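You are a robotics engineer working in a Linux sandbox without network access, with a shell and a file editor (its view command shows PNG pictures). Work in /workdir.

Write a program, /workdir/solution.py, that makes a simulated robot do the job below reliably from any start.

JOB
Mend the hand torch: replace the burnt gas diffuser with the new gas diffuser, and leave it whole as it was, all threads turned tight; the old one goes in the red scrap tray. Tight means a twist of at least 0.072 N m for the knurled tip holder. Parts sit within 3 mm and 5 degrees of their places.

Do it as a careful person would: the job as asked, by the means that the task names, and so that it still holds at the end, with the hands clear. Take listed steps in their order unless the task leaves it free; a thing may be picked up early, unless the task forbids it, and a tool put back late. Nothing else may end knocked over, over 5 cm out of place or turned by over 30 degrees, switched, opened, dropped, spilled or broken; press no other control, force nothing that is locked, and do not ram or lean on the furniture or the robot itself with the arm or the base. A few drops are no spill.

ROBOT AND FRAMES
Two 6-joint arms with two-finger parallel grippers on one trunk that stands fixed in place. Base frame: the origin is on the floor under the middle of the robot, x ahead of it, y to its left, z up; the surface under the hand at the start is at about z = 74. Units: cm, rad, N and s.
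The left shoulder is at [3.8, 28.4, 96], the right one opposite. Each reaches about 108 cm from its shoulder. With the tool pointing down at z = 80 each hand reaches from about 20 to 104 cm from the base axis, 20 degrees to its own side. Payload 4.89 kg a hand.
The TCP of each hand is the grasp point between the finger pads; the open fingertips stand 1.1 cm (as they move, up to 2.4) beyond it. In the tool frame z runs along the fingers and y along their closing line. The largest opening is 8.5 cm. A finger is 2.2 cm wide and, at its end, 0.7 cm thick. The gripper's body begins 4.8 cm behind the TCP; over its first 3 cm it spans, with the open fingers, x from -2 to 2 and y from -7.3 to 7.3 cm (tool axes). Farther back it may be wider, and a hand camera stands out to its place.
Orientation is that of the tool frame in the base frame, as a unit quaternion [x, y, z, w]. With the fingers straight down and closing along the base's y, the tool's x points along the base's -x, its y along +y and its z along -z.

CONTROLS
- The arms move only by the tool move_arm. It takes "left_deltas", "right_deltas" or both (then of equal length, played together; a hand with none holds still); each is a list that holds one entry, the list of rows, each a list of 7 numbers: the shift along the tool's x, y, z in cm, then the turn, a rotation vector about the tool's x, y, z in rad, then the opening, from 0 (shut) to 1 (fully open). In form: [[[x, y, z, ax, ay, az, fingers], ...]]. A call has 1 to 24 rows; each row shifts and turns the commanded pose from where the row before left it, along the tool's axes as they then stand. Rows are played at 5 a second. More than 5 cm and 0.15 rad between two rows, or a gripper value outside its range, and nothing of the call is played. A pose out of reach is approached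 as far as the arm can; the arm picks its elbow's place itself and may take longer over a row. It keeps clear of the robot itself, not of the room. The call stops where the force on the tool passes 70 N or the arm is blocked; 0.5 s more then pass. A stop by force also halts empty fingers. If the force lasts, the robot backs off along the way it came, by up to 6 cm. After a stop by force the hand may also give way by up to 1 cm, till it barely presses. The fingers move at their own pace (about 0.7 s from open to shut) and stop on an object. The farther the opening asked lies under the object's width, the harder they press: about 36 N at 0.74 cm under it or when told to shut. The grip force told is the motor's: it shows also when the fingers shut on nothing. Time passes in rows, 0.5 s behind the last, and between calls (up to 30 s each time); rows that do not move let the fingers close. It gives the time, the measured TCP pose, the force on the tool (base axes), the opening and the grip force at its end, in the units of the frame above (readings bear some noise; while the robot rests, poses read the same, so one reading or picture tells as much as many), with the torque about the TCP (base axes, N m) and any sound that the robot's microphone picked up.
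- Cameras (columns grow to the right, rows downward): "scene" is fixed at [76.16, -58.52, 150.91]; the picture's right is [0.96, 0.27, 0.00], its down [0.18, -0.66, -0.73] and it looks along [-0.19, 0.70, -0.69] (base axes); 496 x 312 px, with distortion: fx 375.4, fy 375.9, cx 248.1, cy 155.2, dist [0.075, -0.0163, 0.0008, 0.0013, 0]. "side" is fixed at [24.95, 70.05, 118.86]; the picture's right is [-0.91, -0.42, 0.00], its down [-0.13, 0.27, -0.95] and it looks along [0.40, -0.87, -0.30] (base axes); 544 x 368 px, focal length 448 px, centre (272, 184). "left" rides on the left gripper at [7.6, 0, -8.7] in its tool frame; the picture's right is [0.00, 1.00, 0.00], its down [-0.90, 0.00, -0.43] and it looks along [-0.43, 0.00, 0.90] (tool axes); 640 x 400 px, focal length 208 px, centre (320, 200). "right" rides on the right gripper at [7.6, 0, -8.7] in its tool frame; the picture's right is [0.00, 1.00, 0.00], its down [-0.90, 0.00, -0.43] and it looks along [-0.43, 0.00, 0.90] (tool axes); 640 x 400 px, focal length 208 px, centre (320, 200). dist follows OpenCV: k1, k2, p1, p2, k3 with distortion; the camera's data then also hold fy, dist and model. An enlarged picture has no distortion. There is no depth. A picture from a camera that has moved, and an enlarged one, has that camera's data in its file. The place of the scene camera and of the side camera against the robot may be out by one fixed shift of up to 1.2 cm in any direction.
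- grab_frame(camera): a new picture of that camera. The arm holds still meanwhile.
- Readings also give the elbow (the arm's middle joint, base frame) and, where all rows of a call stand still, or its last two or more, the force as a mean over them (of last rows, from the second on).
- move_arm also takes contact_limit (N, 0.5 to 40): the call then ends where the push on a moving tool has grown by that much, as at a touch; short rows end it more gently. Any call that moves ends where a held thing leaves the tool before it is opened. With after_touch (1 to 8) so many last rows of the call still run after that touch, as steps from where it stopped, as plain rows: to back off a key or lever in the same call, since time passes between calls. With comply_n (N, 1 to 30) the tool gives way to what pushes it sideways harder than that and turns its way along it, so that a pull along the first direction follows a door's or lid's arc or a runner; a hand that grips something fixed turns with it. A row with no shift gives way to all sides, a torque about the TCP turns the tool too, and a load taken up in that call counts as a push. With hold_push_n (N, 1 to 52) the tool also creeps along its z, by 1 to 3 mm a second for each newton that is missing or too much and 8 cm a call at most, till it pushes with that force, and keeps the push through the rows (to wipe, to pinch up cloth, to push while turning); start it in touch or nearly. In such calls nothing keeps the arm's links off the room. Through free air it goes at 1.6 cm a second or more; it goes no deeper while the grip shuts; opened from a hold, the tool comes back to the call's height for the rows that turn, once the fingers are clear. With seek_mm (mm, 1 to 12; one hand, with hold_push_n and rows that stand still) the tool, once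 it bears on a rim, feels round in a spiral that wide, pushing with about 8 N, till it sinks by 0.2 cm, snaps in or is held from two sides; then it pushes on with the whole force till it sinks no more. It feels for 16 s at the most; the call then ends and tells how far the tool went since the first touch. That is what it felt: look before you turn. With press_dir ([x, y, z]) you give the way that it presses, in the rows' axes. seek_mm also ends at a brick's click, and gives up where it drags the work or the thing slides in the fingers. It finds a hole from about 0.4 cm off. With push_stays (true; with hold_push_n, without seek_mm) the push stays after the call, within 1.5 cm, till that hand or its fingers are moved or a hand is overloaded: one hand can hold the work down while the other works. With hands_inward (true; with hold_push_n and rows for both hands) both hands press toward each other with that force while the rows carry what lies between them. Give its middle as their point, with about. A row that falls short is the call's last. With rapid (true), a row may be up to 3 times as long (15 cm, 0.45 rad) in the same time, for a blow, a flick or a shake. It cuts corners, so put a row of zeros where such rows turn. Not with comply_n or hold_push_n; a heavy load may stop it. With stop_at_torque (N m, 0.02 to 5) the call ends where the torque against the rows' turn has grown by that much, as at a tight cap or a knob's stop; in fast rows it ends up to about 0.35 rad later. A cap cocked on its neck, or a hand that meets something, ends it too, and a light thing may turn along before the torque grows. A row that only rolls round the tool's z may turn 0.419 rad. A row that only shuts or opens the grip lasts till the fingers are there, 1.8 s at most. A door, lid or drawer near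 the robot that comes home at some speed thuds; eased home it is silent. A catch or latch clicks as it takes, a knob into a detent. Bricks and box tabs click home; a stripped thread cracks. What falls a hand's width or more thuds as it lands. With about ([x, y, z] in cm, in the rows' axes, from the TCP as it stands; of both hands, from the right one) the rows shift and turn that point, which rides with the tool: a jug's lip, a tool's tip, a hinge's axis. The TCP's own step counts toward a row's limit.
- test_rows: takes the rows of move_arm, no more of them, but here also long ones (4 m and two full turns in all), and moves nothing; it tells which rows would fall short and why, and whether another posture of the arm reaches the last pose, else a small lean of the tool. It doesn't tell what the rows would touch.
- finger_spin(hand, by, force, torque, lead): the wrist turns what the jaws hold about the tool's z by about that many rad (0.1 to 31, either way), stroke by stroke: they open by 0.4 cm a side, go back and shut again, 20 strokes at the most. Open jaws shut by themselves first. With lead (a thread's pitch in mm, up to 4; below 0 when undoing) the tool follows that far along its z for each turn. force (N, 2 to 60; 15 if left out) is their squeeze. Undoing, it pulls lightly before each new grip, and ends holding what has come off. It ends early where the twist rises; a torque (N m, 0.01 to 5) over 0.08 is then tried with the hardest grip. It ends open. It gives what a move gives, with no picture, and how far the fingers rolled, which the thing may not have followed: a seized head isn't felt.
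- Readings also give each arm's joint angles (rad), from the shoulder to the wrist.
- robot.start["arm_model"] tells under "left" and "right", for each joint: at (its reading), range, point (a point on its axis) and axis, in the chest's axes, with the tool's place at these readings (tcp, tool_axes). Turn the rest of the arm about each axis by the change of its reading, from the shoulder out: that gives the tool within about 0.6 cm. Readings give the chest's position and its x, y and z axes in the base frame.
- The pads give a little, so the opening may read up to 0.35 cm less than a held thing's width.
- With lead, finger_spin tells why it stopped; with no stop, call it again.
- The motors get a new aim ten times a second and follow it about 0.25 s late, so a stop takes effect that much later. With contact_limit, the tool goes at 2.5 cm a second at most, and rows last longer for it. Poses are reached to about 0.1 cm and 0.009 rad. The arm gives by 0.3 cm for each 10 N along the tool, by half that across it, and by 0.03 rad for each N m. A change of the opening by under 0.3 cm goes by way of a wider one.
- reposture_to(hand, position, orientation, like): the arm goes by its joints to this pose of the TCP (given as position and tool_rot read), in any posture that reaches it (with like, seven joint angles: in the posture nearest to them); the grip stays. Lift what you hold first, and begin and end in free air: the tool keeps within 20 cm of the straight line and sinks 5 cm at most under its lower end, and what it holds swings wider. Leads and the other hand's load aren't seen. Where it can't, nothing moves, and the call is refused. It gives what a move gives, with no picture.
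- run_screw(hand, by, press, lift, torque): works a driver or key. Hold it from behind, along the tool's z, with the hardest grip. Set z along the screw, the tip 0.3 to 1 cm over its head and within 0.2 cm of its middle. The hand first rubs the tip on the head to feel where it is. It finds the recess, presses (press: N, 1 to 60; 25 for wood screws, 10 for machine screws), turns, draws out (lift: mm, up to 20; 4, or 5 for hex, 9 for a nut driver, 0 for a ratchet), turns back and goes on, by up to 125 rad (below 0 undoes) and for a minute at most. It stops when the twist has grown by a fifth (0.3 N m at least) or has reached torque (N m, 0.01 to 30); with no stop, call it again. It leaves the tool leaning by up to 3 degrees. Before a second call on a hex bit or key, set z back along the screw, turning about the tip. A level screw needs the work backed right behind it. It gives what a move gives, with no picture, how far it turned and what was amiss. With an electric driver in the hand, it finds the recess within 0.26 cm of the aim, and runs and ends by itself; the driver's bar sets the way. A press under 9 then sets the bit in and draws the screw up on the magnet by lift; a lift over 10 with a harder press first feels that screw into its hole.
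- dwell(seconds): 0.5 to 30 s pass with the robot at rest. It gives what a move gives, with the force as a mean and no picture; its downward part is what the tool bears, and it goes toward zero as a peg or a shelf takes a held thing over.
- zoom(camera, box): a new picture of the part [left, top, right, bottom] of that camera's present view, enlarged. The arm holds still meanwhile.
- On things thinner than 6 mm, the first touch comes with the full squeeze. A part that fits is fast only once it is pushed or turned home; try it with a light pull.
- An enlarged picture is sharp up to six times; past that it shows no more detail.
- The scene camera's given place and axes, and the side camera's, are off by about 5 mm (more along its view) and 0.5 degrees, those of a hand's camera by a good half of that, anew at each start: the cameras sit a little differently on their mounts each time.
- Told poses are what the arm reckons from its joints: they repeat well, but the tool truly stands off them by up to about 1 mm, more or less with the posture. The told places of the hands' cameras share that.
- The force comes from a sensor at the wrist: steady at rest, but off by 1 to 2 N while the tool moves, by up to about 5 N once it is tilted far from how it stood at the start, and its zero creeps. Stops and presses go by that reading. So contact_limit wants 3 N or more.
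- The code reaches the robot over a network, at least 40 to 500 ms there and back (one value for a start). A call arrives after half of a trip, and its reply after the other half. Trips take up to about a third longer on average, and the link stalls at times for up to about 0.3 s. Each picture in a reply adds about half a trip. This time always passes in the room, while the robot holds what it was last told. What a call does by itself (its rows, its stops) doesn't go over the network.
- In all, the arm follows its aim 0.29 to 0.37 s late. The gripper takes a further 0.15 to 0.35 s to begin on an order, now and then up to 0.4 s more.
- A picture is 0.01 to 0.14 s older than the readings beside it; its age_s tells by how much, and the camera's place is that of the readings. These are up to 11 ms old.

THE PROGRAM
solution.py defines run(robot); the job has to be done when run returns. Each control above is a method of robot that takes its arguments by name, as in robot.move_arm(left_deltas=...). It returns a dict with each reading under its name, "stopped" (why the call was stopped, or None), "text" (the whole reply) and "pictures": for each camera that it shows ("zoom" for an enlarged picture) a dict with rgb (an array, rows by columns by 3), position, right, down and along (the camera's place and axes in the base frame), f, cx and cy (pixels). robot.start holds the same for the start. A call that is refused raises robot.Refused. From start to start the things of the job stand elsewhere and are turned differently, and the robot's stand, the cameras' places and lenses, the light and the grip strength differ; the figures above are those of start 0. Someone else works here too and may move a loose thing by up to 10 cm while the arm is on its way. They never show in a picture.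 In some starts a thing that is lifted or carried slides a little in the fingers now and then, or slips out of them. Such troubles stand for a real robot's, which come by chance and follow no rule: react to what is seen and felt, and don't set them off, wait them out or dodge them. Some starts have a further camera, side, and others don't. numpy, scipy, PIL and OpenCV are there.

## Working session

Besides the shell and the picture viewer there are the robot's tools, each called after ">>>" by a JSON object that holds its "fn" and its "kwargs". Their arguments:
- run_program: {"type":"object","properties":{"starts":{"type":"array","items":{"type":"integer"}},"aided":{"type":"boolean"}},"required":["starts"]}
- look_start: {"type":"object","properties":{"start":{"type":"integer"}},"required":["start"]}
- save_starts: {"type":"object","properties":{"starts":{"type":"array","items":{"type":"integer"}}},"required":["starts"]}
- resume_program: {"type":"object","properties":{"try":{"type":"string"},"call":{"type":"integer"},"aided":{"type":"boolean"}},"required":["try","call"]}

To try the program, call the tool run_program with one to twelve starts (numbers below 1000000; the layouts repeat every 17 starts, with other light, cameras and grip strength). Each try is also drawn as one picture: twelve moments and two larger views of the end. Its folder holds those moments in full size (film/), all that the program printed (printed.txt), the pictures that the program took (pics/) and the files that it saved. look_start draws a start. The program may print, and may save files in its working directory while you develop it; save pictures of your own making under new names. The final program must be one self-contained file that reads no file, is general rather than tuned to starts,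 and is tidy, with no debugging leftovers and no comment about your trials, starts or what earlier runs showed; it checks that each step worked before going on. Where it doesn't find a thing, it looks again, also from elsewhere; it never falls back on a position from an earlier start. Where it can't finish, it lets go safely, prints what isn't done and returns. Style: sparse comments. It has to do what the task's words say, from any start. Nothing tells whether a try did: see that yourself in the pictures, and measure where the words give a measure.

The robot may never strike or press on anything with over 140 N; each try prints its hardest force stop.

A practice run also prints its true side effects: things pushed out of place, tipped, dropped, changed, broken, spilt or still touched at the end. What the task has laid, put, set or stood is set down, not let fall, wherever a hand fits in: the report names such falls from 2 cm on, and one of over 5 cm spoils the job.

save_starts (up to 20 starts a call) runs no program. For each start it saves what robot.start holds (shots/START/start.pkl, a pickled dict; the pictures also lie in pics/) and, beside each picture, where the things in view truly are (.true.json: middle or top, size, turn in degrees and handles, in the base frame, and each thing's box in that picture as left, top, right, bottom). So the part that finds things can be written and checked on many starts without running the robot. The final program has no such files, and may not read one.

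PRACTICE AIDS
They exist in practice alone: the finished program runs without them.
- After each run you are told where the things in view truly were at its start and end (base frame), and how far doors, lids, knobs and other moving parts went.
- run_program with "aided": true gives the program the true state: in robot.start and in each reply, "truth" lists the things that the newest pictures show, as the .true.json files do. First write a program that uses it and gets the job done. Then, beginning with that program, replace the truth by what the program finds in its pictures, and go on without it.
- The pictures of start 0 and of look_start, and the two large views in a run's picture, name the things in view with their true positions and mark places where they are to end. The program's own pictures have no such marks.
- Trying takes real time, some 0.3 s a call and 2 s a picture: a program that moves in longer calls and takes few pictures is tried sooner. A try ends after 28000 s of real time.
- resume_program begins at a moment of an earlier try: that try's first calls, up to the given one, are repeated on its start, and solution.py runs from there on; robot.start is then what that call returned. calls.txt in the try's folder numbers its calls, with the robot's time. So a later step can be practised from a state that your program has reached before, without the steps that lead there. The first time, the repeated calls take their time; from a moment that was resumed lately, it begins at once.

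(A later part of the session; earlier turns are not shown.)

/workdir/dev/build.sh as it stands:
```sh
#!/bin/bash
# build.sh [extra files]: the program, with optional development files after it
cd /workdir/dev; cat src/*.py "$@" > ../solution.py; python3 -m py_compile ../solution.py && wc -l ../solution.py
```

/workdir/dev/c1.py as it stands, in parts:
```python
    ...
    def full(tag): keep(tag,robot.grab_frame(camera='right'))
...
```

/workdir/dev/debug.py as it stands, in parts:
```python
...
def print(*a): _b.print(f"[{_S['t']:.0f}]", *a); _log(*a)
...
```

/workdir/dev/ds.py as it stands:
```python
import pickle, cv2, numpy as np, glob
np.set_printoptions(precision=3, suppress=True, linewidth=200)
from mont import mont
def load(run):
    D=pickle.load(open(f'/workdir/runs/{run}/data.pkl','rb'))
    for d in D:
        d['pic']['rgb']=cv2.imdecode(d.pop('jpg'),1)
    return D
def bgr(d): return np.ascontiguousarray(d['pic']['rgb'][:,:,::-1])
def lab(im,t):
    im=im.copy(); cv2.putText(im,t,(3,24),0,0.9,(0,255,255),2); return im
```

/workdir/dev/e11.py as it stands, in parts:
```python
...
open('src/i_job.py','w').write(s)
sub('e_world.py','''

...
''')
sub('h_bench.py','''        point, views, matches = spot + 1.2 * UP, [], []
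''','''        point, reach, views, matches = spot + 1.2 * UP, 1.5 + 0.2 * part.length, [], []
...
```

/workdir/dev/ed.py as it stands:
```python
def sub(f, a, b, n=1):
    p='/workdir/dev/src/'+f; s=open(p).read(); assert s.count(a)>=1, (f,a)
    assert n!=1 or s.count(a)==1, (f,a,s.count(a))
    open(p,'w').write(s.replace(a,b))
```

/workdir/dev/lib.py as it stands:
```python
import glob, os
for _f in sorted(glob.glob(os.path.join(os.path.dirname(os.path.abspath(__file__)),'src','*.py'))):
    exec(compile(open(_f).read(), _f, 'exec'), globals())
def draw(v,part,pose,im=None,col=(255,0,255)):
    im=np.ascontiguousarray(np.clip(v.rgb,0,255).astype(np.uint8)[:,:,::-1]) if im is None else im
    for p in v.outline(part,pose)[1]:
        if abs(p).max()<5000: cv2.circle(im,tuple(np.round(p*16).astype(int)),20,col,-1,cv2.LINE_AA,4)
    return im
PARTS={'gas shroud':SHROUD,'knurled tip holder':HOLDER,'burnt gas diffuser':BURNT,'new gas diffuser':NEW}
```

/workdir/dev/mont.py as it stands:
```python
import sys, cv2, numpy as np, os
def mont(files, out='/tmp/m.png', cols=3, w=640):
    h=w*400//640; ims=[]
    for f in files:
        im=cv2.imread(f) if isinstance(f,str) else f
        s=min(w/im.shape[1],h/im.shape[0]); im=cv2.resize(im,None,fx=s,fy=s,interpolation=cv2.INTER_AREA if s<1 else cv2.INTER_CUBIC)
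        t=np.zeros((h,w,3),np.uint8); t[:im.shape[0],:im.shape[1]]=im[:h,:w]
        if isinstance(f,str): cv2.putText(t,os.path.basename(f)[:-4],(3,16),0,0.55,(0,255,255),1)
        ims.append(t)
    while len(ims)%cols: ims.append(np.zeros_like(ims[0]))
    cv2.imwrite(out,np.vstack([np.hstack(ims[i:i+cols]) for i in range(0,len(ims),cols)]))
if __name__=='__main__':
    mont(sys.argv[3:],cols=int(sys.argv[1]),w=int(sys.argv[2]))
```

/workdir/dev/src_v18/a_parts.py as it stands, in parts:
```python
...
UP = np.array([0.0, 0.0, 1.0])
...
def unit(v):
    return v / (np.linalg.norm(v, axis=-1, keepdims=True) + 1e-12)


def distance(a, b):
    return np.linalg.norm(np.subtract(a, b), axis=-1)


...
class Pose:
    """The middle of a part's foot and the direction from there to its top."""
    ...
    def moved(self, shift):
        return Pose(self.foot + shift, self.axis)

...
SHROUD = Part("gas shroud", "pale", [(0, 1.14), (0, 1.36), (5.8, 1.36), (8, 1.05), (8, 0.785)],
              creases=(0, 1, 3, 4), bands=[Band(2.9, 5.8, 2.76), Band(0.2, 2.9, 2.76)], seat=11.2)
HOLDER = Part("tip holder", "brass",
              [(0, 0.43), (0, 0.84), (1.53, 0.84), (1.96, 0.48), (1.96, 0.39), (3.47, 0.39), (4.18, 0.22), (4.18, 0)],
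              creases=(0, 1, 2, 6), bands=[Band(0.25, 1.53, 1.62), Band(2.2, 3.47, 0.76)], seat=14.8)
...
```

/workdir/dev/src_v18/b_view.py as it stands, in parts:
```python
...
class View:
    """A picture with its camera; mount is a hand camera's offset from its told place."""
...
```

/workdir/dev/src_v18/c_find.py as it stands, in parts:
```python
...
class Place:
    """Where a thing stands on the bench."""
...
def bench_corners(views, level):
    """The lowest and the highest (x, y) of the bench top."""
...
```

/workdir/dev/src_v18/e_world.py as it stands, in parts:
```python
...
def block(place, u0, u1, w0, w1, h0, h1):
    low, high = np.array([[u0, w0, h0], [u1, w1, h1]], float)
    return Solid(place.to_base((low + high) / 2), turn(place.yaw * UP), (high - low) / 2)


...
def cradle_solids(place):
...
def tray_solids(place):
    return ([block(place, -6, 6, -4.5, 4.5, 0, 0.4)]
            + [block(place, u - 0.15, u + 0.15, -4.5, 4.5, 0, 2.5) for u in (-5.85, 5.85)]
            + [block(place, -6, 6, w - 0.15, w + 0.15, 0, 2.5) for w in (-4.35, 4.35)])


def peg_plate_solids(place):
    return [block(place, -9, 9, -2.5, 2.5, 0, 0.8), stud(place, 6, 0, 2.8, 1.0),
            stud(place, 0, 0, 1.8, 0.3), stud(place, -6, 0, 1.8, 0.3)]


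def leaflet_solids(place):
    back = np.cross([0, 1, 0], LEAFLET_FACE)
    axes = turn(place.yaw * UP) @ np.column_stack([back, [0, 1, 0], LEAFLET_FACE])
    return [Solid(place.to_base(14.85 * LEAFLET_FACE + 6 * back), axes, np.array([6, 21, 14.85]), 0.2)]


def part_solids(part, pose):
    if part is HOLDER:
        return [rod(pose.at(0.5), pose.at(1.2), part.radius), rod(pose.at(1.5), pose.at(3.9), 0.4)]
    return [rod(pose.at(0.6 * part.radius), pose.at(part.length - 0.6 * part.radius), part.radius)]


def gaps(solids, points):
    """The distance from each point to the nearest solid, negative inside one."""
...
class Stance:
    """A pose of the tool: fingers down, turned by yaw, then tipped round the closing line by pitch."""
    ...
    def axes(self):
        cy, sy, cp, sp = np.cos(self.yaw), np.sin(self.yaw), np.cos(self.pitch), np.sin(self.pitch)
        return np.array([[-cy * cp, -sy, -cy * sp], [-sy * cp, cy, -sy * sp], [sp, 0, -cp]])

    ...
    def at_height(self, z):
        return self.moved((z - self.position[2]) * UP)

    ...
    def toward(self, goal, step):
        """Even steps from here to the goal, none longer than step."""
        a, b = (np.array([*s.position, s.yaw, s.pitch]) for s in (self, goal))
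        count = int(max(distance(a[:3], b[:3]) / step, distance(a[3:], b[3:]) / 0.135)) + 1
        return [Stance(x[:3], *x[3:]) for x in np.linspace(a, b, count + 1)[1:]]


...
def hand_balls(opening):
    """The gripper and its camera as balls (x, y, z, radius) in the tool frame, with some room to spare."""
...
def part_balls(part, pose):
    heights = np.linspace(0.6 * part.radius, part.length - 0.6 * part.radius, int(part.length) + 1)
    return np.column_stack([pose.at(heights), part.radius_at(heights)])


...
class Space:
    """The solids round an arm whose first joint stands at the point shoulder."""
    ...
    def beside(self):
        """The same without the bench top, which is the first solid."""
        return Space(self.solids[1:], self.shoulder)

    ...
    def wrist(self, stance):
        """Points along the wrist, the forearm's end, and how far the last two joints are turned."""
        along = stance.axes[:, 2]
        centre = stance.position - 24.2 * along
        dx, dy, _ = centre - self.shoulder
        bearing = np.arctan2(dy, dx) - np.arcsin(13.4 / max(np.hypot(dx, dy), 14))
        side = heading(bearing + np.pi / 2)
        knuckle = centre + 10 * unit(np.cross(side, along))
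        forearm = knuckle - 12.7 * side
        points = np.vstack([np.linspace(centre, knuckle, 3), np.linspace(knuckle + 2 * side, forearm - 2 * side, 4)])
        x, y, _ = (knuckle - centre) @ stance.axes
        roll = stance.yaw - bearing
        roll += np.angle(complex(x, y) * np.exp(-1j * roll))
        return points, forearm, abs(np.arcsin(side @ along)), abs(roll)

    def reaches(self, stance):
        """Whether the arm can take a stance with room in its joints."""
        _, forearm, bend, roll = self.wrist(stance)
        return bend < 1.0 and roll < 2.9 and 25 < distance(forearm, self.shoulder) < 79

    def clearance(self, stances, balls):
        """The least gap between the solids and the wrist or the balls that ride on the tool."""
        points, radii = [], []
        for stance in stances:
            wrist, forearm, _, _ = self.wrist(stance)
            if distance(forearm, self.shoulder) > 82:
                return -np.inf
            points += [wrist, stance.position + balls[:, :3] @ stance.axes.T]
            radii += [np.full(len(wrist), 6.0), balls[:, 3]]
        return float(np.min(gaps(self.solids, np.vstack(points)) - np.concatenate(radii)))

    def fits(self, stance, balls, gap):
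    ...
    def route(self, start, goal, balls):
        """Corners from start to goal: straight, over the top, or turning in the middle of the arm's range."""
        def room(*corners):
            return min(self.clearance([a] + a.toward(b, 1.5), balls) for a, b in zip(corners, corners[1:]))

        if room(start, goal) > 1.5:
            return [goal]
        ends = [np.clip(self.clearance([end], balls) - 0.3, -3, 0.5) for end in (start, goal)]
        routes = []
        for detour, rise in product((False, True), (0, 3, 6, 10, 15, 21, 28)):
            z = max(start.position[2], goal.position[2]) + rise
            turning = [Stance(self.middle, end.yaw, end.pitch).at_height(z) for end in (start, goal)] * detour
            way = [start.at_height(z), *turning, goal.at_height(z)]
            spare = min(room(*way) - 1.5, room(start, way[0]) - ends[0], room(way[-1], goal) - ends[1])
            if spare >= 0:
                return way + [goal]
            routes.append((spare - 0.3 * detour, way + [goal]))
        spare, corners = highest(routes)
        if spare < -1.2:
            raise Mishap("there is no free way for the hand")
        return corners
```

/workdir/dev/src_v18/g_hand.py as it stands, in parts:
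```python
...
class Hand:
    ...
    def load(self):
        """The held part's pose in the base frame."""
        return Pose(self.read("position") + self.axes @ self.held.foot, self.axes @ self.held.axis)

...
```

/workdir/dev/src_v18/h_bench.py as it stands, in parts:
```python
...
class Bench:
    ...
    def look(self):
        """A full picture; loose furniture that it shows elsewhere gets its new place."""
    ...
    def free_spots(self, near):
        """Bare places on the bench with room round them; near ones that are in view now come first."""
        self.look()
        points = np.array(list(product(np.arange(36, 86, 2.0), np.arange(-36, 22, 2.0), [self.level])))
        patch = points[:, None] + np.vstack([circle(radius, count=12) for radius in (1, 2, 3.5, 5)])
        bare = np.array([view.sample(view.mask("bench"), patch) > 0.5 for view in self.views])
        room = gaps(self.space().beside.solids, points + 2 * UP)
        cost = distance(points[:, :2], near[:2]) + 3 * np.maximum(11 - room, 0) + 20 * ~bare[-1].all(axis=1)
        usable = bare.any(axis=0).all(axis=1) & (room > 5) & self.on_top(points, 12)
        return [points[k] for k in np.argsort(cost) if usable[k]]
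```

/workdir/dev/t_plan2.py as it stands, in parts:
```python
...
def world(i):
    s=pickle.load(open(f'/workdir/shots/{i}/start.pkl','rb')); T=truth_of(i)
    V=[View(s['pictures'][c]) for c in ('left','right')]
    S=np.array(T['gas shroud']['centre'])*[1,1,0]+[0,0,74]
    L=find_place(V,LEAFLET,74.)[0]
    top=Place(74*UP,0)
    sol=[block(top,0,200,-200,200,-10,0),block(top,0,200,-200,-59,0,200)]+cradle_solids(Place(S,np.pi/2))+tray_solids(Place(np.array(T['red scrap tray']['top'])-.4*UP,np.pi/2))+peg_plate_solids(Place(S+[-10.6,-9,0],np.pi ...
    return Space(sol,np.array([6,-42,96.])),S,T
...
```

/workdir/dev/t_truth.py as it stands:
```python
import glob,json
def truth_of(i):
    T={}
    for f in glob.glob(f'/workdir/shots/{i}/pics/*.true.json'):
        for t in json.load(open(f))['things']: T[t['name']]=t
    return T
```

View /workdir/runs/034_start128/film.png

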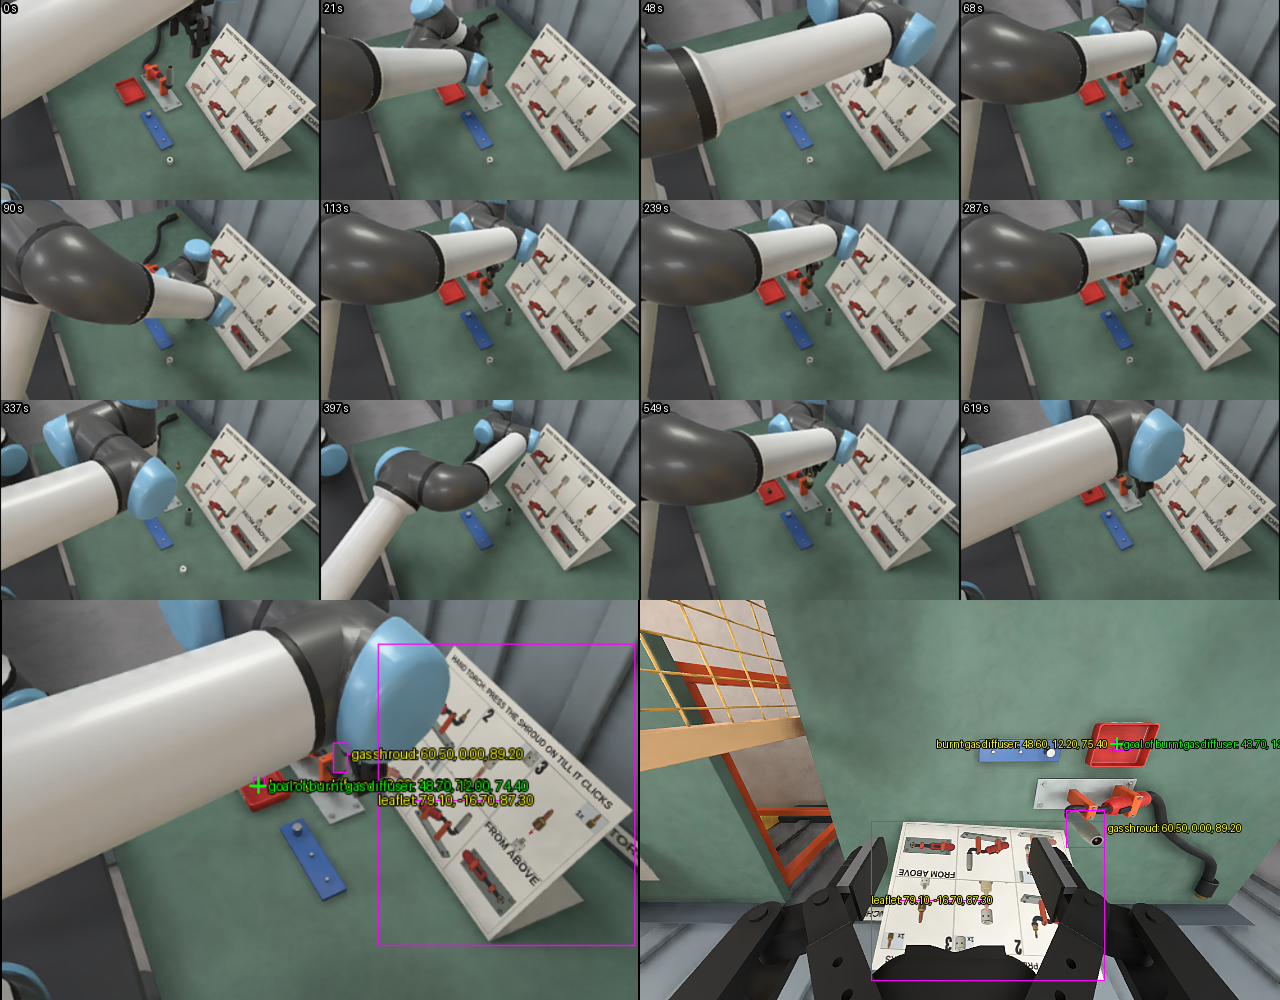

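```bash
cd /workdir/dev; cat > t_128.py <<'EOF'
from lib import *
import pickle
np.set_printoptions(precision=2,suppress=True)
s=pickle.load(open('/workdir/shots/9/start.pkl','rb'))
sh=np.add(s["chest position"], s["arm_model"]["right"]["point"][0]); print(sh)
P=lambda x,y,d: Place(np.array([x,y,74.]),np.radians(d))
top=P(0,0,0)
named=dict(top=[block(top,0,200,-200,200,-10,0)],fence=[block(top,0,200,-200,-59,0,200)],cradle=cradle_solids(P(60.57,.09,90)),tray=tray_solids(P(48.9,12.2,89)),peg=peg_plate_solids(P(50.2,-8.8,90)),leaf=leaflet_solids(P(70,-15.8,356)),
 shroud=part_solids(SHROUD,Pose(np.array([61.94,-11.95,74]),UP)))
sp=Space(sum(named.values(),[]),sh)
held=Pose(np.array([.06,0,2.66]),-UP)
balls=np.vstack([hand_balls(1.62)]+[part_balls(HOLDER,p) for p in (held,held.moved([0,0,1.25]))])
def explain(start,goal):
    print('start',start,'goal',goal)
    for rise in (0,3,6,10,15):
        z=max(start.position[2],goal.position[2])+rise
        way=[start,start.at_height(z),goal.at_height(z),goal]
        for a,b in zip(way,way[1:]):
            st=[a]+a.toward(b,1.5)
            print('  rise',rise,'reach',round(max(distance(sp.wrist(x)[1],sh) for x in st),1),{k:round(Space(v,sh).clearance(st,balls),1) for k,v in named.items()})
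    try: print(sp.route(start,goal,balls))
    except Mishap as e: print(e)
explain(Stance(np.array([74.11,16.04,82.9])),Stance(np.array([60.57,.09,74+19.2+1+1+1.67+2.66])))
for z in range(76,112,3): print(z, round(distance(sp.wrist(Stance(np.array([74,16,z])))[1],sh),1))
EOF
python3 t_128.py
```

```text
[  6.   -42.    95.99]
start Stance(position=array([74.11, 16.04, 82.9 ]), yaw=0.0, pitch=0.0) goal Stance(position=array([60.57,  0.09, 99.53]), yaw=0.0, pitch=0.0)
  rise 0 reach 83.2 {'top': -inf, 'fence': -inf, 'cradle': -inf, 'tray': -inf, 'peg': -inf, 'leaf': -inf, 'shroud': -inf}
  rise 0 reach 83.2 {'top': -inf, 'fence': -inf, 'cradle': -inf, 'tray': -inf, 'peg': -inf, 'leaf': -inf, 'shroud': -inf}
  rise 0 reach 63.9 {'top': 21.3, 'fence': 35.5, 'cradle': 1.4, 'tray': 20.9, 'peg': 20.8, 'leaf': 18.3, 'shroud': 17.0}
  rise 3 reach 84.3 {'top': -inf, 'fence': -inf, 'cradle': -inf, 'tray': -inf, 'peg': -inf, 'leaf': -inf, 'shroud': -inf}
  rise 3 reach 84.3 {'top': -inf, 'fence': -inf, 'cradle': -inf, 'tray': -inf, 'peg': -inf, 'leaf': -inf, 'shroud': -inf}
  rise 3 reach 65.3 {'top': 21.3, 'fence': 35.5, 'cradle': 1.4, 'tray': 20.9, 'peg': 20.8, 'leaf': 18.3, 'shroud': 17.0}
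  rise 6 reach 85.4 {'top': -inf, 'fence': -inf, 'cradle': -inf, 'tray': -inf, 'peg': -inf, 'leaf': -inf, 'shroud': -inf}
  rise 6 reach 85.4 {'top': -inf, 'fence': -inf, 'cradle': -inf, 'tray': -inf, 'peg': -inf, 'leaf': -inf, 'shroud': -inf}
  rise 6 reach 66.8 {'top': 21.3, 'fence': 35.5, 'cradle': 1.4, 'tray': 20.9, 'peg': 20.8, 'leaf': 18.3, 'shroud': 17.0}
  rise 10 reach 87.1 {'top': -inf, 'fence': -inf, 'cradle': -inf, 'tray': -inf, 'peg': -inf, 'leaf': -inf, 'shroud': -inf}
  rise 10 reach 87.1 {'top': -inf, 'fence': -inf, 'cradle': -inf, 'tray': -inf, 'peg': -inf, 'leaf': -inf, 'shroud': -inf}
  rise 10 reach 68.9 {'top': 21.3, 'fence': 35.5, 'cradle': 1.4, 'tray': 20.9, 'peg': 20.8, 'leaf': 18.3, 'shroud': 17.0}
  rise 15 reach 89.4 {'top': -inf, 'fence': -inf, 'cradle': -inf, 'tray': -inf, 'peg': -inf, 'leaf': -inf, 'shroud': -inf}
  rise 15 reach 89.4 {'top': -inf, 'fence': -inf, 'cradle': -inf, 'tray': -inf, 'peg': -inf, 'leaf': -inf, 'shroud': -inf}
  rise 15 reach 71.7 {'top': 21.3, 'fence': 35.5, 'cradle': 1.4, 'tray': 20.9, 'peg': 20.8, 'leaf': 18.3, 'shroud': 17.0}
there is no free way for the hand
76 78.5
79 78.7
82 79.0
85 79.5
88 80.0
91 80.7
94 81.5
97 82.3
100 83.3
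103 84.4
106 85.5
109 86.8
```

```bash
cd /workdir/runs/034_start128; ls pics | grep png | tr '\n' ' '; sed -n 105,118p calls.txt; cd /workdir/dev; python3 mont.py 3 420 ../runs/034_start128/pics/109_zoom.png ../runs/034_start128/pics/11[0-9]_zoom.png
```

```text
000_left.png 000_right.png 000_scene.png 000_side.png 004_right.png 006_right.png 008_right.png 011_zoom.png 013_zoom.png 015_zoom.png 018_zoom.png 020_zoom.png 023_zoom.png 027_zoom.png 029_zoom.png 032_right.png 033_zoom.png 036_zoom.png 038_zoom.png 055_right.png 058_zoom.png 085_right.png 087_right.png 090_zoom.png 113_right.png 115_zoom.png 122_right.png 124_zoom.png 126_zoom.png 128_zoom.png 131_zoom.png 134_zoom.png 140_zoom.png 143_right.png 144_zoom.png 146_zoom.png 148_zoom.png 151_zoom.png 158_zoom.png 169_zoom.png 171_zoom.png 173_zoom.png 175_zoom.png 181_zoom.png 196_zoom.png 221_zoom.png 223_zoom.png 225_zoom.png 227_zoom.png 231_zoom.png 238_zoom.png 250_zoom.png 252_zoom.png 255_right.png 257_zoom.png 259_zoom.png 105 313.6 s zoom
106 317.4 s move_arm
107 317.4 s zoom
108 319.8 s move_arm
109 319.8 s zoom
110 321.9 s move_arm
111 324.0 s move_arm
112 324.1 s zoom
113 327.5 s move_arm
114 328.8 s move_arm
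115 330.1 s move_arm
116 333.4 s move_arm
117 334.7 s move_arm
118 334.8 s zoom[ WARN:0@0.029] global loadsave.cpp:275 findDecoder imread_('../runs/034_start128/pics/109_zoom.png'): can't open/read file: check file path/integrity
Traceback (most recent call last):
  File "/workdir/dev/mont.py", line 13, in <module>
    mont(sys.argv[3:],cols=int(sys.argv[1]),w=int(sys.argv[2]))
    ~~~~^^^^^^^^^^^^^^^^^^^^^^^^^^^^^^^^^^^^^^^^^^^^^^^^^^^^^^^
  File "/workdir/dev/mont.py", line 6, in mont
    s=min(w/im.shape[1],h/im.shape[0]); im=cv2.resize(im,None,fx=s,fy=s,interpolation=cv2.INTER_AREA if s<1 else cv2.INTER_CUBIC)
            ^^^^^^^^
AttributeError: 'NoneType' object has no attribute 'shape'
```

View /tmp/m.png

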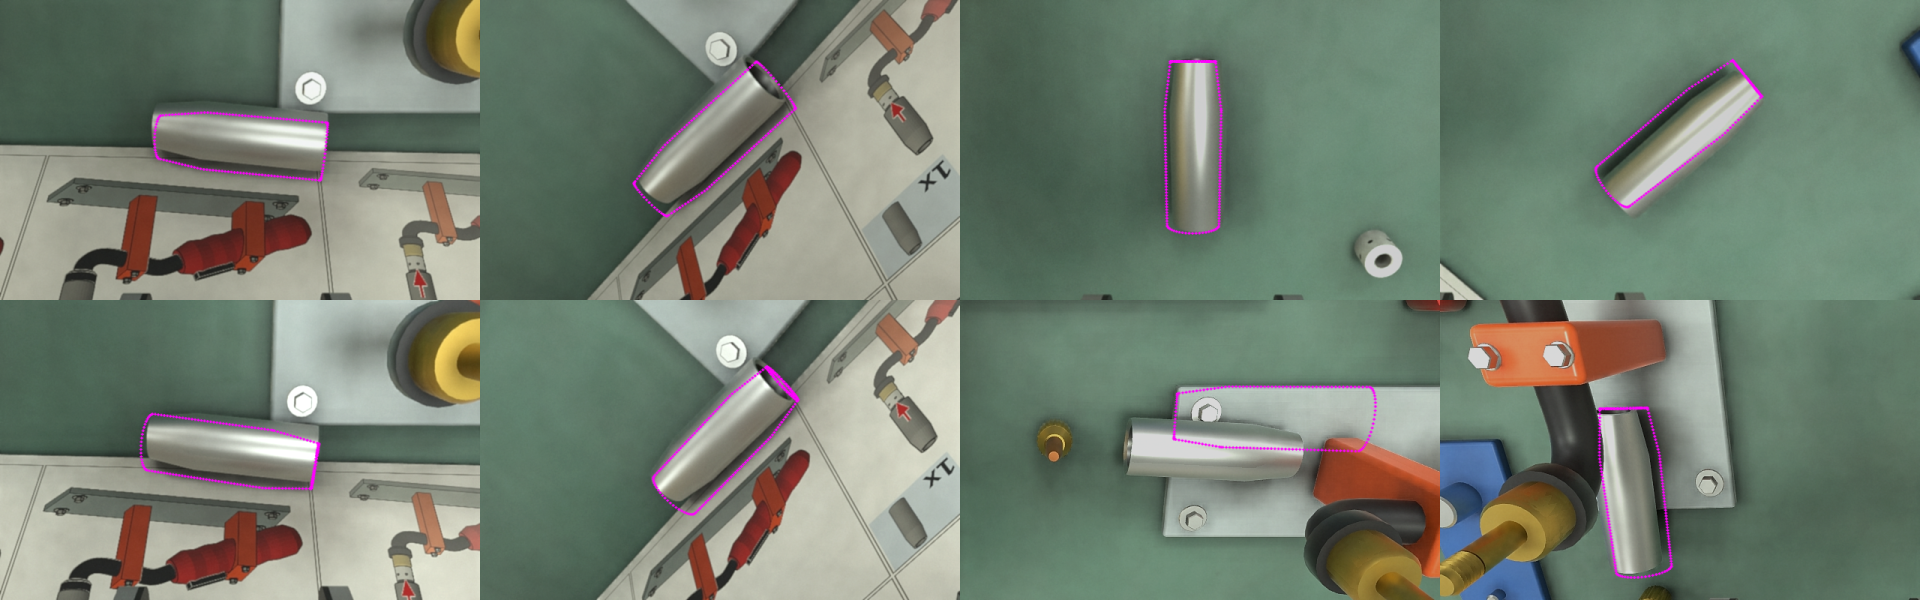

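```bash
cd /workdir/dev; P=../runs/034_start128/pics; python3 mont.py 4 420 $P/131_zoom.png $P/134_zoom.png $P/140_zoom.png $P/143_right.png
```

```text
(no output)
```

View /tmp/m.png

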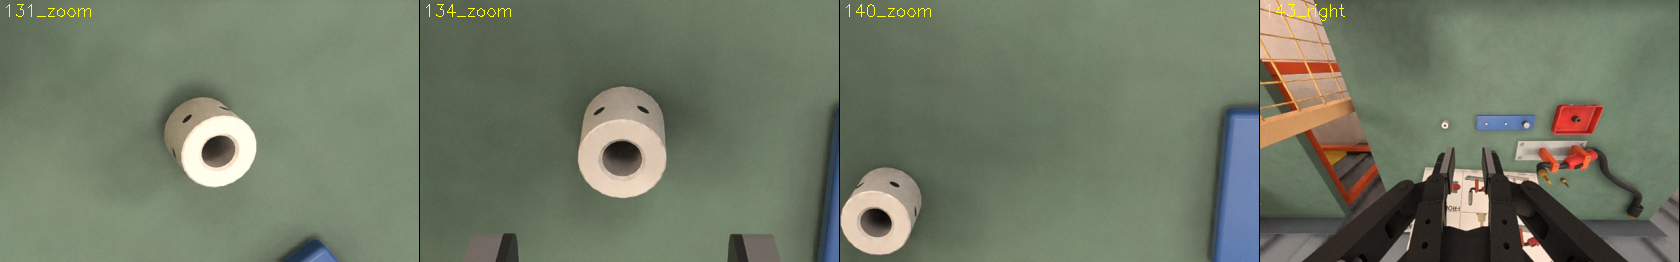

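```bash
cd /workdir/dev; cat > /tmp/e.py <<'EOF'
import sys; sys.path.insert(0,'/workdir/dev')
from ed import sub
sub('e_world.py','''        """Points along the wrist, the forearm's end, and how far the last two joints are turned."""''',
'''        """Points along the wrist, how far the arm is stretched, and how far the last two joints are turned."""''')
sub('e_world.py','''        return points, forearm, abs(np.arcsin(side @ along)), abs(roll)''','''        return points, distance(forearm, self.shoulder), abs(np.arcsin(side @ along)), abs(roll)''')
sub('e_world.py','''        _, forearm, bend, roll = self.wrist(stance)
        return bend < 1.0 and roll < 2.9 and 25 < distance(forearm, self.shoulder) < 79

    def clearance(self, stances, balls):
        """The least gap between the solids and the wrist or the balls that ride on the tool."""
        points, radii = [], []
        for stance in stances:
            wrist, forearm, _, _ = self.wrist(stance)
            if distance(forearm, self.shoulder) > 82:
                return -np.inf
            points += [wrist, stance.position + balls[:, :3] @ stance.axes.T]
            radii += [np.full(len(wrist), 6.0), balls[:, 3]]
        return float(np.min(gaps(self.solids, np.vstack(points)) - np.concatenate(radii)))
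''','''        _, stretch, bend, roll = self.wrist(stance)
        return bend < 1.0 and roll < 2.9 and 25 < stretch < 79

    def drawn_in(self, stance):
        """A stance, moved on its level toward the shoulder if the arm is too short for it."""
        inward = unit((self.shoulder - stance.position) * [1, 1, 0])
        stances = (stance.moved(by * inward) for by in range(40))
        return next((near for near in stances if self.wrist(near)[1] < 81), stance)

    def clearance(self, stances, balls):
        """The least gap from the wrist and the balls on the tool to the solids, or to the end of the arm's reach."""
        points, radii, slack = [], [], []
        for stance in stances:
            wrist, stretch, _, _ = self.wrist(stance)
            points += [wrist, stance.position + balls[:, :3] @ stance.axes.T]
            radii += [np.full(len(wrist), 6.0), balls[:, 3]]
            slack.append(3 * (82 - stretch))
        return float(min(*slack, np.min(gaps(self.solids, np.vstack(points)) - np.concatenate(radii))))
''')
sub('e_world.py','''            way = [start.at_height(z), *turning, goal.at_height(z)]
''','''            way = [self.drawn_in(start.at_height(z)), *turning, self.drawn_in(goal.at_height(z))]
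''')
sub('h_bench.py','''        """Bare places on the bench with room round them; near ones that are in view now come first."""
        self.look()
        points = np.array(list(product(np.arange(36, 86, 2.0), np.arange(-36, 22, 2.0), [self.level])))
''','''        """Bare places in easy reach, with room round them; near ones that are in view now come first."""
        self.look()
        space, grid = self.space(), product(np.arange(36, 86, 2.0), np.arange(-36, 22, 2.0), [self.level])
        points = np.array([point for point in grid if space.reaches(Stance(point + 30 * UP))])
''')
sub('h_bench.py','''gaps(self.space().beside.solids, points + 2 * UP)''','''gaps(space.beside.solids, points + 2 * UP)''')
EOF
python3 /tmp/e.py; sed -i 's/distance(sp.wrist(x)\[1\],sh)/sp.wrist(x)[1]/; s/distance(sp.wrist(Stance(np.array(\[74,16,z\])))\[1\],sh)/sp.wrist(Stance(np.array([74,16,z])))[1]/' t_128.py; python3 t_128.py | tail -16; grep -n "wrist(" src/*.py; cat t_route.py | head -40
```

```text
  rise 15 reach 89.4 {'top': -22.1, 'fence': -22.1, 'cradle': -22.1, 'tray': -22.1, 'peg': -22.1, 'leaf': -22.1, 'shroud': -22.1}
  rise 15 reach 89.4 {'top': -22.1, 'fence': -22.1, 'cradle': -22.1, 'tray': -22.1, 'peg': -22.1, 'leaf': -22.1, 'shroud': -22.1}
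  rise 15 reach 71.7 {'top': 21.3, 'fence': 30.8, 'cradle': 1.4, 'tray': 20.9, 'peg': 20.8, 'leaf': 18.3, 'shroud': 17.0}
[Stance(position=array([ 71.07,  13.45, 102.53]), yaw=0.0, pitch=0.0), Stance(position=array([ 60.57,   0.09, 102.53]), yaw=0.0, pitch=0.0), Stance(position=array([60.57,  0.09, 99.53]), yaw=0.0, pitch=0.0)]
76 78.5
79 78.7
82 79.0
85 79.5
88 80.0
91 80.7
94 81.5
97 82.3
100 83.3
103 84.4
106 85.5
109 86.8
src/e_world.py:173:    def wrist(self, stance):
src/e_world.py:190:        _, stretch, bend, roll = self.wrist(stance)
src/e_world.py:197:        return next((near for near in stances if self.wrist(near)[1] < 81), stance)
src/e_world.py:203:            wrist, stretch, _, _ = self.wrist(stance)
from t_plan2 import *
from t_run import pic
def bench_of(run):
    import glob,os
    names=sorted(os.path.basename(f)[:-4] for f in glob.glob(f'/workdir/runs/{run}/pics/*_right.png'))[1:4]
    V=[View(pic(run,n)) for n in names]; return bench_corners(V,74.)
for run,i in (('017_start0',0),('017_start12',12)):
    c=bench_of(run); print(c)
    sp,S,T=world(i); top=Place(74*UP,0); sp.solids[1]=block(top,0,200,-200,c[0,1]+1,0,200)
    if i==0:
        sp.solids+=part_solids(SHROUD,Pose(np.array([70.06,-19.98,74]),UP))+part_solids(HOLDER,Pose(np.array([58,-30,74]),UP))
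        ax=unit(np.array([-1,.03,0.])); m=np.array([74.76,-33.54,74.98]); pose=Pose(m-ax,ax)
        for yn in (0,.8,-.8,1.6):
            g=plan_any_grasp(sp,NEW,pose,yn); print(g.stance,g.retreat,g.opening,g.stands)
        goal=g.stance.moved(APPROACH*g.retreat); balls=hand_balls(g.opening); start=Stance(np.array([72,-30,88.]),0.8)
    else:
        start=Stance(np.array([72.55,-40.34,82.45]),2.36,.95); goal=Stance(np.array([62.5,-28,79.3]),0,-.62); balls=hand_balls(1.95)
    for z in (0,6,15,28):
        a,b=start.at_height(88+z),goal.at_height(88+z)
        print(z,[round(sp.clearance([s],balls),1) for s in [a]+a.toward(b,4)][::2], sp.clearance([b]+b.toward(goal,1.5),balls))
```

```bash
cd /workdir/dev; cat > t_spots2.py <<'EOF'
from t_plan2 import *
np.set_printoptions(precision=1,suppress=True)
for i in range(17):
    sp,S,T=world(i)
    s=pickle.load(open(f'/workdir/shots/{i}/start.pkl','rb'))
    V=[View(s['pictures'][c]) for c in ('left','right')]
    c=bench_corners(V,74.)
    sp.shoulder=np.add(s["chest position"], s["arm_model"]["right"]["point"][0])
    pts=np.array(list(product(np.arange(36, 86, 2.0), np.arange(-36, 22, 2.0), [74.])))
    ok=np.array([sp.reaches(Stance(p+30*UP)) for p in pts])
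    room=gaps(sp.beside.solids,pts+2*UP)
    on=((pts[:,:2]>c[0]+12)&(pts[:,:2]<c[1]-12)).all(axis=1)
    print(i,S[:2],sp.shoulder,c.ravel(),'usable',((room>5)&on).sum(),'in reach',((room>5)&on&ok).sum(),'roomy',((room>9)&on&ok).sum())
EOF
python3 t_spots2.py; ./build.sh debug.py
```

```text
0 [65.5  0. ] [  6. -42.  96.] [ 25. -56. 105.  64.] usable 337 in reach 321 roomy 205
1 [60.5 -5. ] [  6. -42.  96.] [ 32. -61. 100.  58.] usable 144 in reach 144 roomy 77
2 [70.5 -5. ] [  6. -42.  96.] [ 28. -61. 109.  59.] usable 305 in reach 268 roomy 144
3 [70.5 -5. ] [  6. -42.  96.] [ 30. -61. 108.  58.] usable 248 in reach 228 roomy 113
4 [60.5  0. ] [  6. -42.  96.] [ 27. -55. 100.  63.] usable 246 in reach 208 roomy 114
5 [65.5 -5. ] [  6. -42.  96.] [ 29. -62. 106.  58.] usable 187 in reach 187 roomy 73
6 [70.5 -5. ] [  6. -42.  96.] [ 28. -61. 109.  59.] usable 332 in reach 304 roomy 180
7 [75.5  0. ] [  6. -42.  96.] [ 33. -56. 116.  65.] usable 273 in reach 273 roomy 185
8 [70.5  0. ] [  6. -42.  96.] [ 30. -56. 110.  64.] usable 301 in reach 289 roomy 176
9 [60.5  0. ] [  6. -42.  96.] [ 28. -56. 101.  64.] usable 172 in reach 125 roomy 51
10 [65.5 -5. ] [  6. -42.  96.] [ 31. -61. 105.  59.] usable 140 in reach 123 roomy 30
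11 [75.5  0. ] [  6. -42.  96.] [ 33. -56. 115.  64.] usable 305 in reach 301 roomy 199
12 [75.5  0. ] [  6. -42.  96.] [ 33. -56. 115.  63.] usable 310 in reach 306 roomy 213
13 [65.5 -5. ] [  6. -42.  96.] [ 34. -61. 106.  59.] usable 119 in reach 92 roomy 27
14 [60.5 -5. ] [  6. -42.  96.] [ 26. -62. 100.  58.] usable 212 in reach 176 roomy 57
15 [ 65.5 -10. ] [  6. -42.  96.] [ 23. -65. 105.  54.] usable 283 in reach 278 roomy 153
16 [60.5  0. ] [  6. -42.  96.] [ 26. -55. 100.  63.] usable 233 in reach 199 roomy 97
1733 ../solution.py
```

>>> {"fn": "run_program", "kwargs": {"starts": [128,200,201,203,208,213,214,217,230,231,205,209]}}

```text
start 128: the program ran to its end; ended at 566 s after 202 calls; force stops 0; side effects: none; picture: runs/036_start128/film.png
truly, at the start (base frame, cm): new gas diffuser middle [48.1, -23.1, 75.0], turned 2.0 degrees; gas shroud middle [60.5, 0.0, 89.2], turned -90.0 degrees; red scrap tray top [48.7, 12.0, 74.4], turned -90.0 degrees
truly, at the end (base frame, cm): new gas diffuser middle [60.4, 0.0, 87.8], turned 2.0 degrees; gas shroud middle [60.5, 0.0, 89.2], turned -90.0 degrees; burnt gas diffuser middle [48.6, 12.1, 75.4], turned -89.0 degrees; red scrap tray top [48.7, 12.0, 74.4], turned -90.0 degrees; leaflet middle [79.1, -16.7, 87.3], turned -94.0 degrees
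[562] The torch is mended.

start 200: the program ran to its end; ended at 587 s after 191 calls; force stops 0; side effects: none; picture: runs/036_start200/film.png
truly, at the start (base frame, cm): new gas diffuser middle [54.0, -11.5, 75.8], turned 93.0 degrees; gas shroud middle [65.5, -5.0, 89.2], turned -90.0 degrees; red scrap tray top [53.7, 7.0, 74.4], turned -90.0 degrees
truly, at the end (base frame, cm): new gas diffuser middle [65.5, -5.1, 87.8], turned 108.0 degrees; gas shroud middle [65.5, -5.0, 89.2], turned -102.0 degrees; burnt gas diffuser middle [53.4, 6.8, 75.4], turned -63.0 degrees; red scrap tray top [53.7, 7.0, 74.4], turned -90.0 degrees
[583] The torch is mended.

start 201: the program ran to its end; ended at 664 s after 197 calls; force stops 0; side effects: none; picture: runs/036_start201/film.png
truly, at the start (base frame, cm): new gas diffuser middle [69.8, -6.4, 75.0], turned 33.0 degrees; gas shroud middle [60.5, -5.0, 89.2], turned -90.0 degrees; red scrap tray top [48.7, 7.0, 74.4], turned -90.0 degrees
truly, at the end (base frame, cm): new gas diffuser middle [60.5, -5.0, 87.8], turned 3.0 degrees; gas shroud middle [60.5, -5.0, 89.2], turned -94.0 degrees; burnt gas diffuser middle [48.5, 7.1, 75.4], turned -108.0 degrees; red scrap tray top [48.7, 7.0, 74.4], turned -90.0 degrees
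[659] The torch is mended.

start 203: the program ran to its end; ended at 568 s after 195 calls; force stops 0; side effects: none; picture: runs/036_start203/film.png
truly, at the start (base frame, cm): new gas diffuser middle [39.4, -14.0, 75.0], turned -146.0 degrees; gas shroud middle [60.5, 0.0, 89.2], turned -90.0 degrees; red scrap tray top [48.7, 12.0, 74.4], turned -90.0 degrees; scrap tray middle [48.7, 12.0, 75.2], turned -90.0 degrees; leaflet middle [85.3, -13.5, 87.3], turned -88.0 degrees
truly, at the end (base frame, cm): new gas diffuser middle [60.5, -0.1, 87.8], turned -146.0 degrees; gas shroud middle [60.5, 0.0, 89.2], turned -90.0 degrees; burnt gas diffuser middle [48.7, 12.0, 75.4], turned -89.0 degrees; red scrap tray top [48.7, 12.0, 74.4], turned -90.0 degrees
[563] The torch is mended.

start 208: the program ran to its end; ended at 619 s after 201 calls; force stops 0; side effects: none; picture: runs/036_start208/film.png
truly, at the start (base frame, cm): new gas diffuser middle [57.5, -6.1, 75.0], turned -170.0 degrees; gas shroud middle [60.5, 0.0, 89.2], turned -90.0 degrees; red scrap tray top [41.5, -12.7, 74.4], turned 91.0 degrees; scrap tray middle [41.5, -12.7, 75.2], turned 91.0 degrees
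truly, at the end (base frame, cm): new gas diffuser middle [60.5, -0.1, 87.8], turned -94.0 degrees; gas shroud middle [60.5, 0.0, 89.2], turned -90.0 degrees; burnt gas diffuser middle [41.4, -12.9, 75.4], turned -89.0 degrees; red scrap tray top [41.5, -12.7, 74.4], turned 91.0 degrees; scrap tray middle [41.5, -12.7, 75.2], turned 91.0 degrees
[615] The torch is mended.

start 213: the program ran to its end; ended at 595 s after 197 calls; force stops 0; side effects: none; picture: runs/036_start213/film.png
truly, at the start (base frame, cm): new gas diffuser middle [48.1, -23.1, 75.0], turned 2.0 degrees; gas shroud middle [60.5, 0.0, 89.2], turned -90.0 degrees; red scrap tray top [48.7, 12.0, 74.4], turned -90.0 degrees; leaflet middle [79.1, -16.7, 87.3], turned -94.0 degrees; scrap tray middle [48.7, 12.0, 75.2], turned -90.0 degrees
truly, at the end (base frame, cm): new gas diffuser middle [60.5, -0.1, 87.8], turned 2.0 degrees; gas shroud middle [60.5, 0.0, 89.2], turned -90.0 degrees; burnt gas diffuser middle [48.5, 12.0, 75.4], turned -90.0 degrees; red scrap tray top [48.7, 12.0, 74.4], turned -90.0 degrees; leaflet middle [79.1, -16.7, 87.3], turned -94.0 degrees
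[590] The torch is mended.

start 214: the program ran to its end; ended at 600 s after 209 calls; force stops 0; side effects: none; picture: runs/036_start214/film.png
truly, at the start (base frame, cm): new gas diffuser middle [45.0, -0.8, 75.0], turned -167.0 degrees; gas shroud middle [65.5, -5.0, 89.2], turned -90.0 degrees; red scrap tray top [53.7, 7.0, 74.4], turned -90.0 degrees
truly, at the end (base frame, cm): new gas diffuser middle [65.5, -5.0, 87.8], turned -165.0 degrees; gas shroud middle [65.5, -5.0, 89.2], turned -119.0 degrees; burnt gas diffuser middle [53.4, 7.0, 75.4], turned -74.0 degrees; red scrap tray top [53.7, 7.0, 74.4], turned -90.0 degrees; leaflet middle [80.7, -13.9, 87.3], turned -91.0 degrees
[82] Trouble: the gas shroud slipped out of the fingers.
[596] The torch is mended.

start 217: the program ran to its end; ended at 572 s after 192 calls; force stops 0; side effects: none; picture: runs/036_start217/film.png
truly, at the start (base frame, cm): new gas diffuser middle [54.0, -11.5, 75.8], turned 93.0 degrees; gas shroud middle [65.5, -5.0, 89.2], turned -90.0 degrees; red scrap tray top [53.7, 7.0, 74.4], turned -90.0 degrees; scrap tray middle [53.7, 7.0, 75.2], turned -90.0 degrees; leaflet middle [85.1, -17.8, 87.3], turned -97.0 degrees
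truly, at the end (base frame, cm): new gas diffuser middle [65.5, -5.0, 87.8], turned 95.0 degrees; gas shroud middle [65.5, -5.0, 89.2], turned -90.0 degrees; burnt gas diffuser middle [53.4, 7.0, 75.4], turned -120.0 degrees; red scrap tray top [53.7, 7.0, 74.4], turned -90.0 degrees
[568] The torch is mended.

start 230: the program ran to its end; ended at 689 s after 226 calls; force stops 0; side effects: none; picture: runs/036_start230/film.png
truly, at the start (base frame, cm): new gas diffuser middle [48.1, -23.1, 75.0], turned 2.0 degrees; gas shroud middle [60.5, 0.0, 89.2], turned -90.0 degrees; red scrap tray top [48.7, 12.0, 74.4], turned -90.0 degrees; leaflet middle [79.1, -16.6, 87.3], turned -94.0 degrees
truly, at the end (base frame, cm): new gas diffuser middle [60.5, 0.0, 87.8], turned 1.0 degrees; gas shroud middle [60.5, 0.0, 89.2], turned -91.0 degrees; burnt gas diffuser middle [48.4, 12.0, 75.4], turned -60.0 degrees; red scrap tray top [48.7, 12.0, 74.4], turned -90.0 degrees; leaflet middle [79.1, -16.6, 87.3], turned -94.0 degrees
[89] Trouble: the gas shroud slipped out of the fingers.
[378] Trouble: the new gas diffuser is no longer where it was.
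[684] The torch is mended.

start 231: the program ran to its end; ended at 652 s after 231 calls; force stops 0; side effects: none; picture: runs/036_start231/film.png
truly, at the start (base frame, cm): new gas diffuser middle [45.0, -0.8, 75.0], turned -167.0 degrees; gas shroud middle [65.5, -5.0, 89.2], turned -90.0 degrees; red scrap tray top [53.7, 7.0, 74.4], turned -90.0 degrees; leaflet middle [80.7, -13.9, 87.3], turned -91.0 degrees; scrap tray middle [53.7, 7.0, 75.2], turned -90.0 degrees
truly, at the end (base frame, cm): new gas diffuser middle [65.5, -5.1, 87.8], turned -160.0 degrees; gas shroud middle [65.5, -5.0, 89.2], turned -66.0 degrees; burnt gas diffuser middle [53.5, 7.1, 75.4], turned -90.0 degrees; red scrap tray top [53.7, 7.0, 74.4], turned -90.0 degrees; leaflet middle [80.7, -13.9, 87.3], turned -91.0 degrees
[558] Trouble: the gas shroud slipped out of the fingers.
[648] The torch is mended.

start 205: the program ran to its end; ended at 586 s after 192 calls; force stops 0; side effects: none; picture: runs/036_start205/film.png
truly, at the start (base frame, cm): new gas diffuser middle [65.5, -1.0, 75.0], turned 8.0 degrees; gas shroud middle [60.5, -5.0, 89.2], turned -90.0 degrees; red scrap tray top [48.7, 7.0, 74.4], turned -90.0 degrees
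truly, at the end (base frame, cm): new gas diffuser middle [60.5, -5.1, 87.8], turned 9.0 degrees; gas shroud middle [60.5, -5.0, 89.2], turned -90.0 degrees; burnt gas diffuser middle [48.5, 7.1, 75.4], turned -86.0 degrees; red scrap tray top [48.7, 7.0, 74.4], turned -90.0 degrees
[582] The torch is mended.

start 209: the program ran to its end; ended at 650 s after 190 calls; force stops 0; side effects: none; picture: runs/036_start209/film.png
truly, at the start (base frame, cm): new gas diffuser middle [67.6, -15.2, 75.0], turned -165.0 degrees; gas shroud middle [65.5, -5.0, 89.2], turned -90.0 degrees; red scrap tray top [53.7, 7.0, 74.4], turned -90.0 degrees
truly, at the end (base frame, cm): new gas diffuser middle [65.5, -5.1, 87.8], turned -163.0 degrees; gas shroud middle [65.5, -5.0, 89.2], turned -91.0 degrees; burnt gas diffuser middle [53.5, 6.9, 75.4], turned -90.0 degrees; red scrap tray top [53.7, 7.0, 74.4], turned -90.0 degrees
[645] The torch is mended.
```

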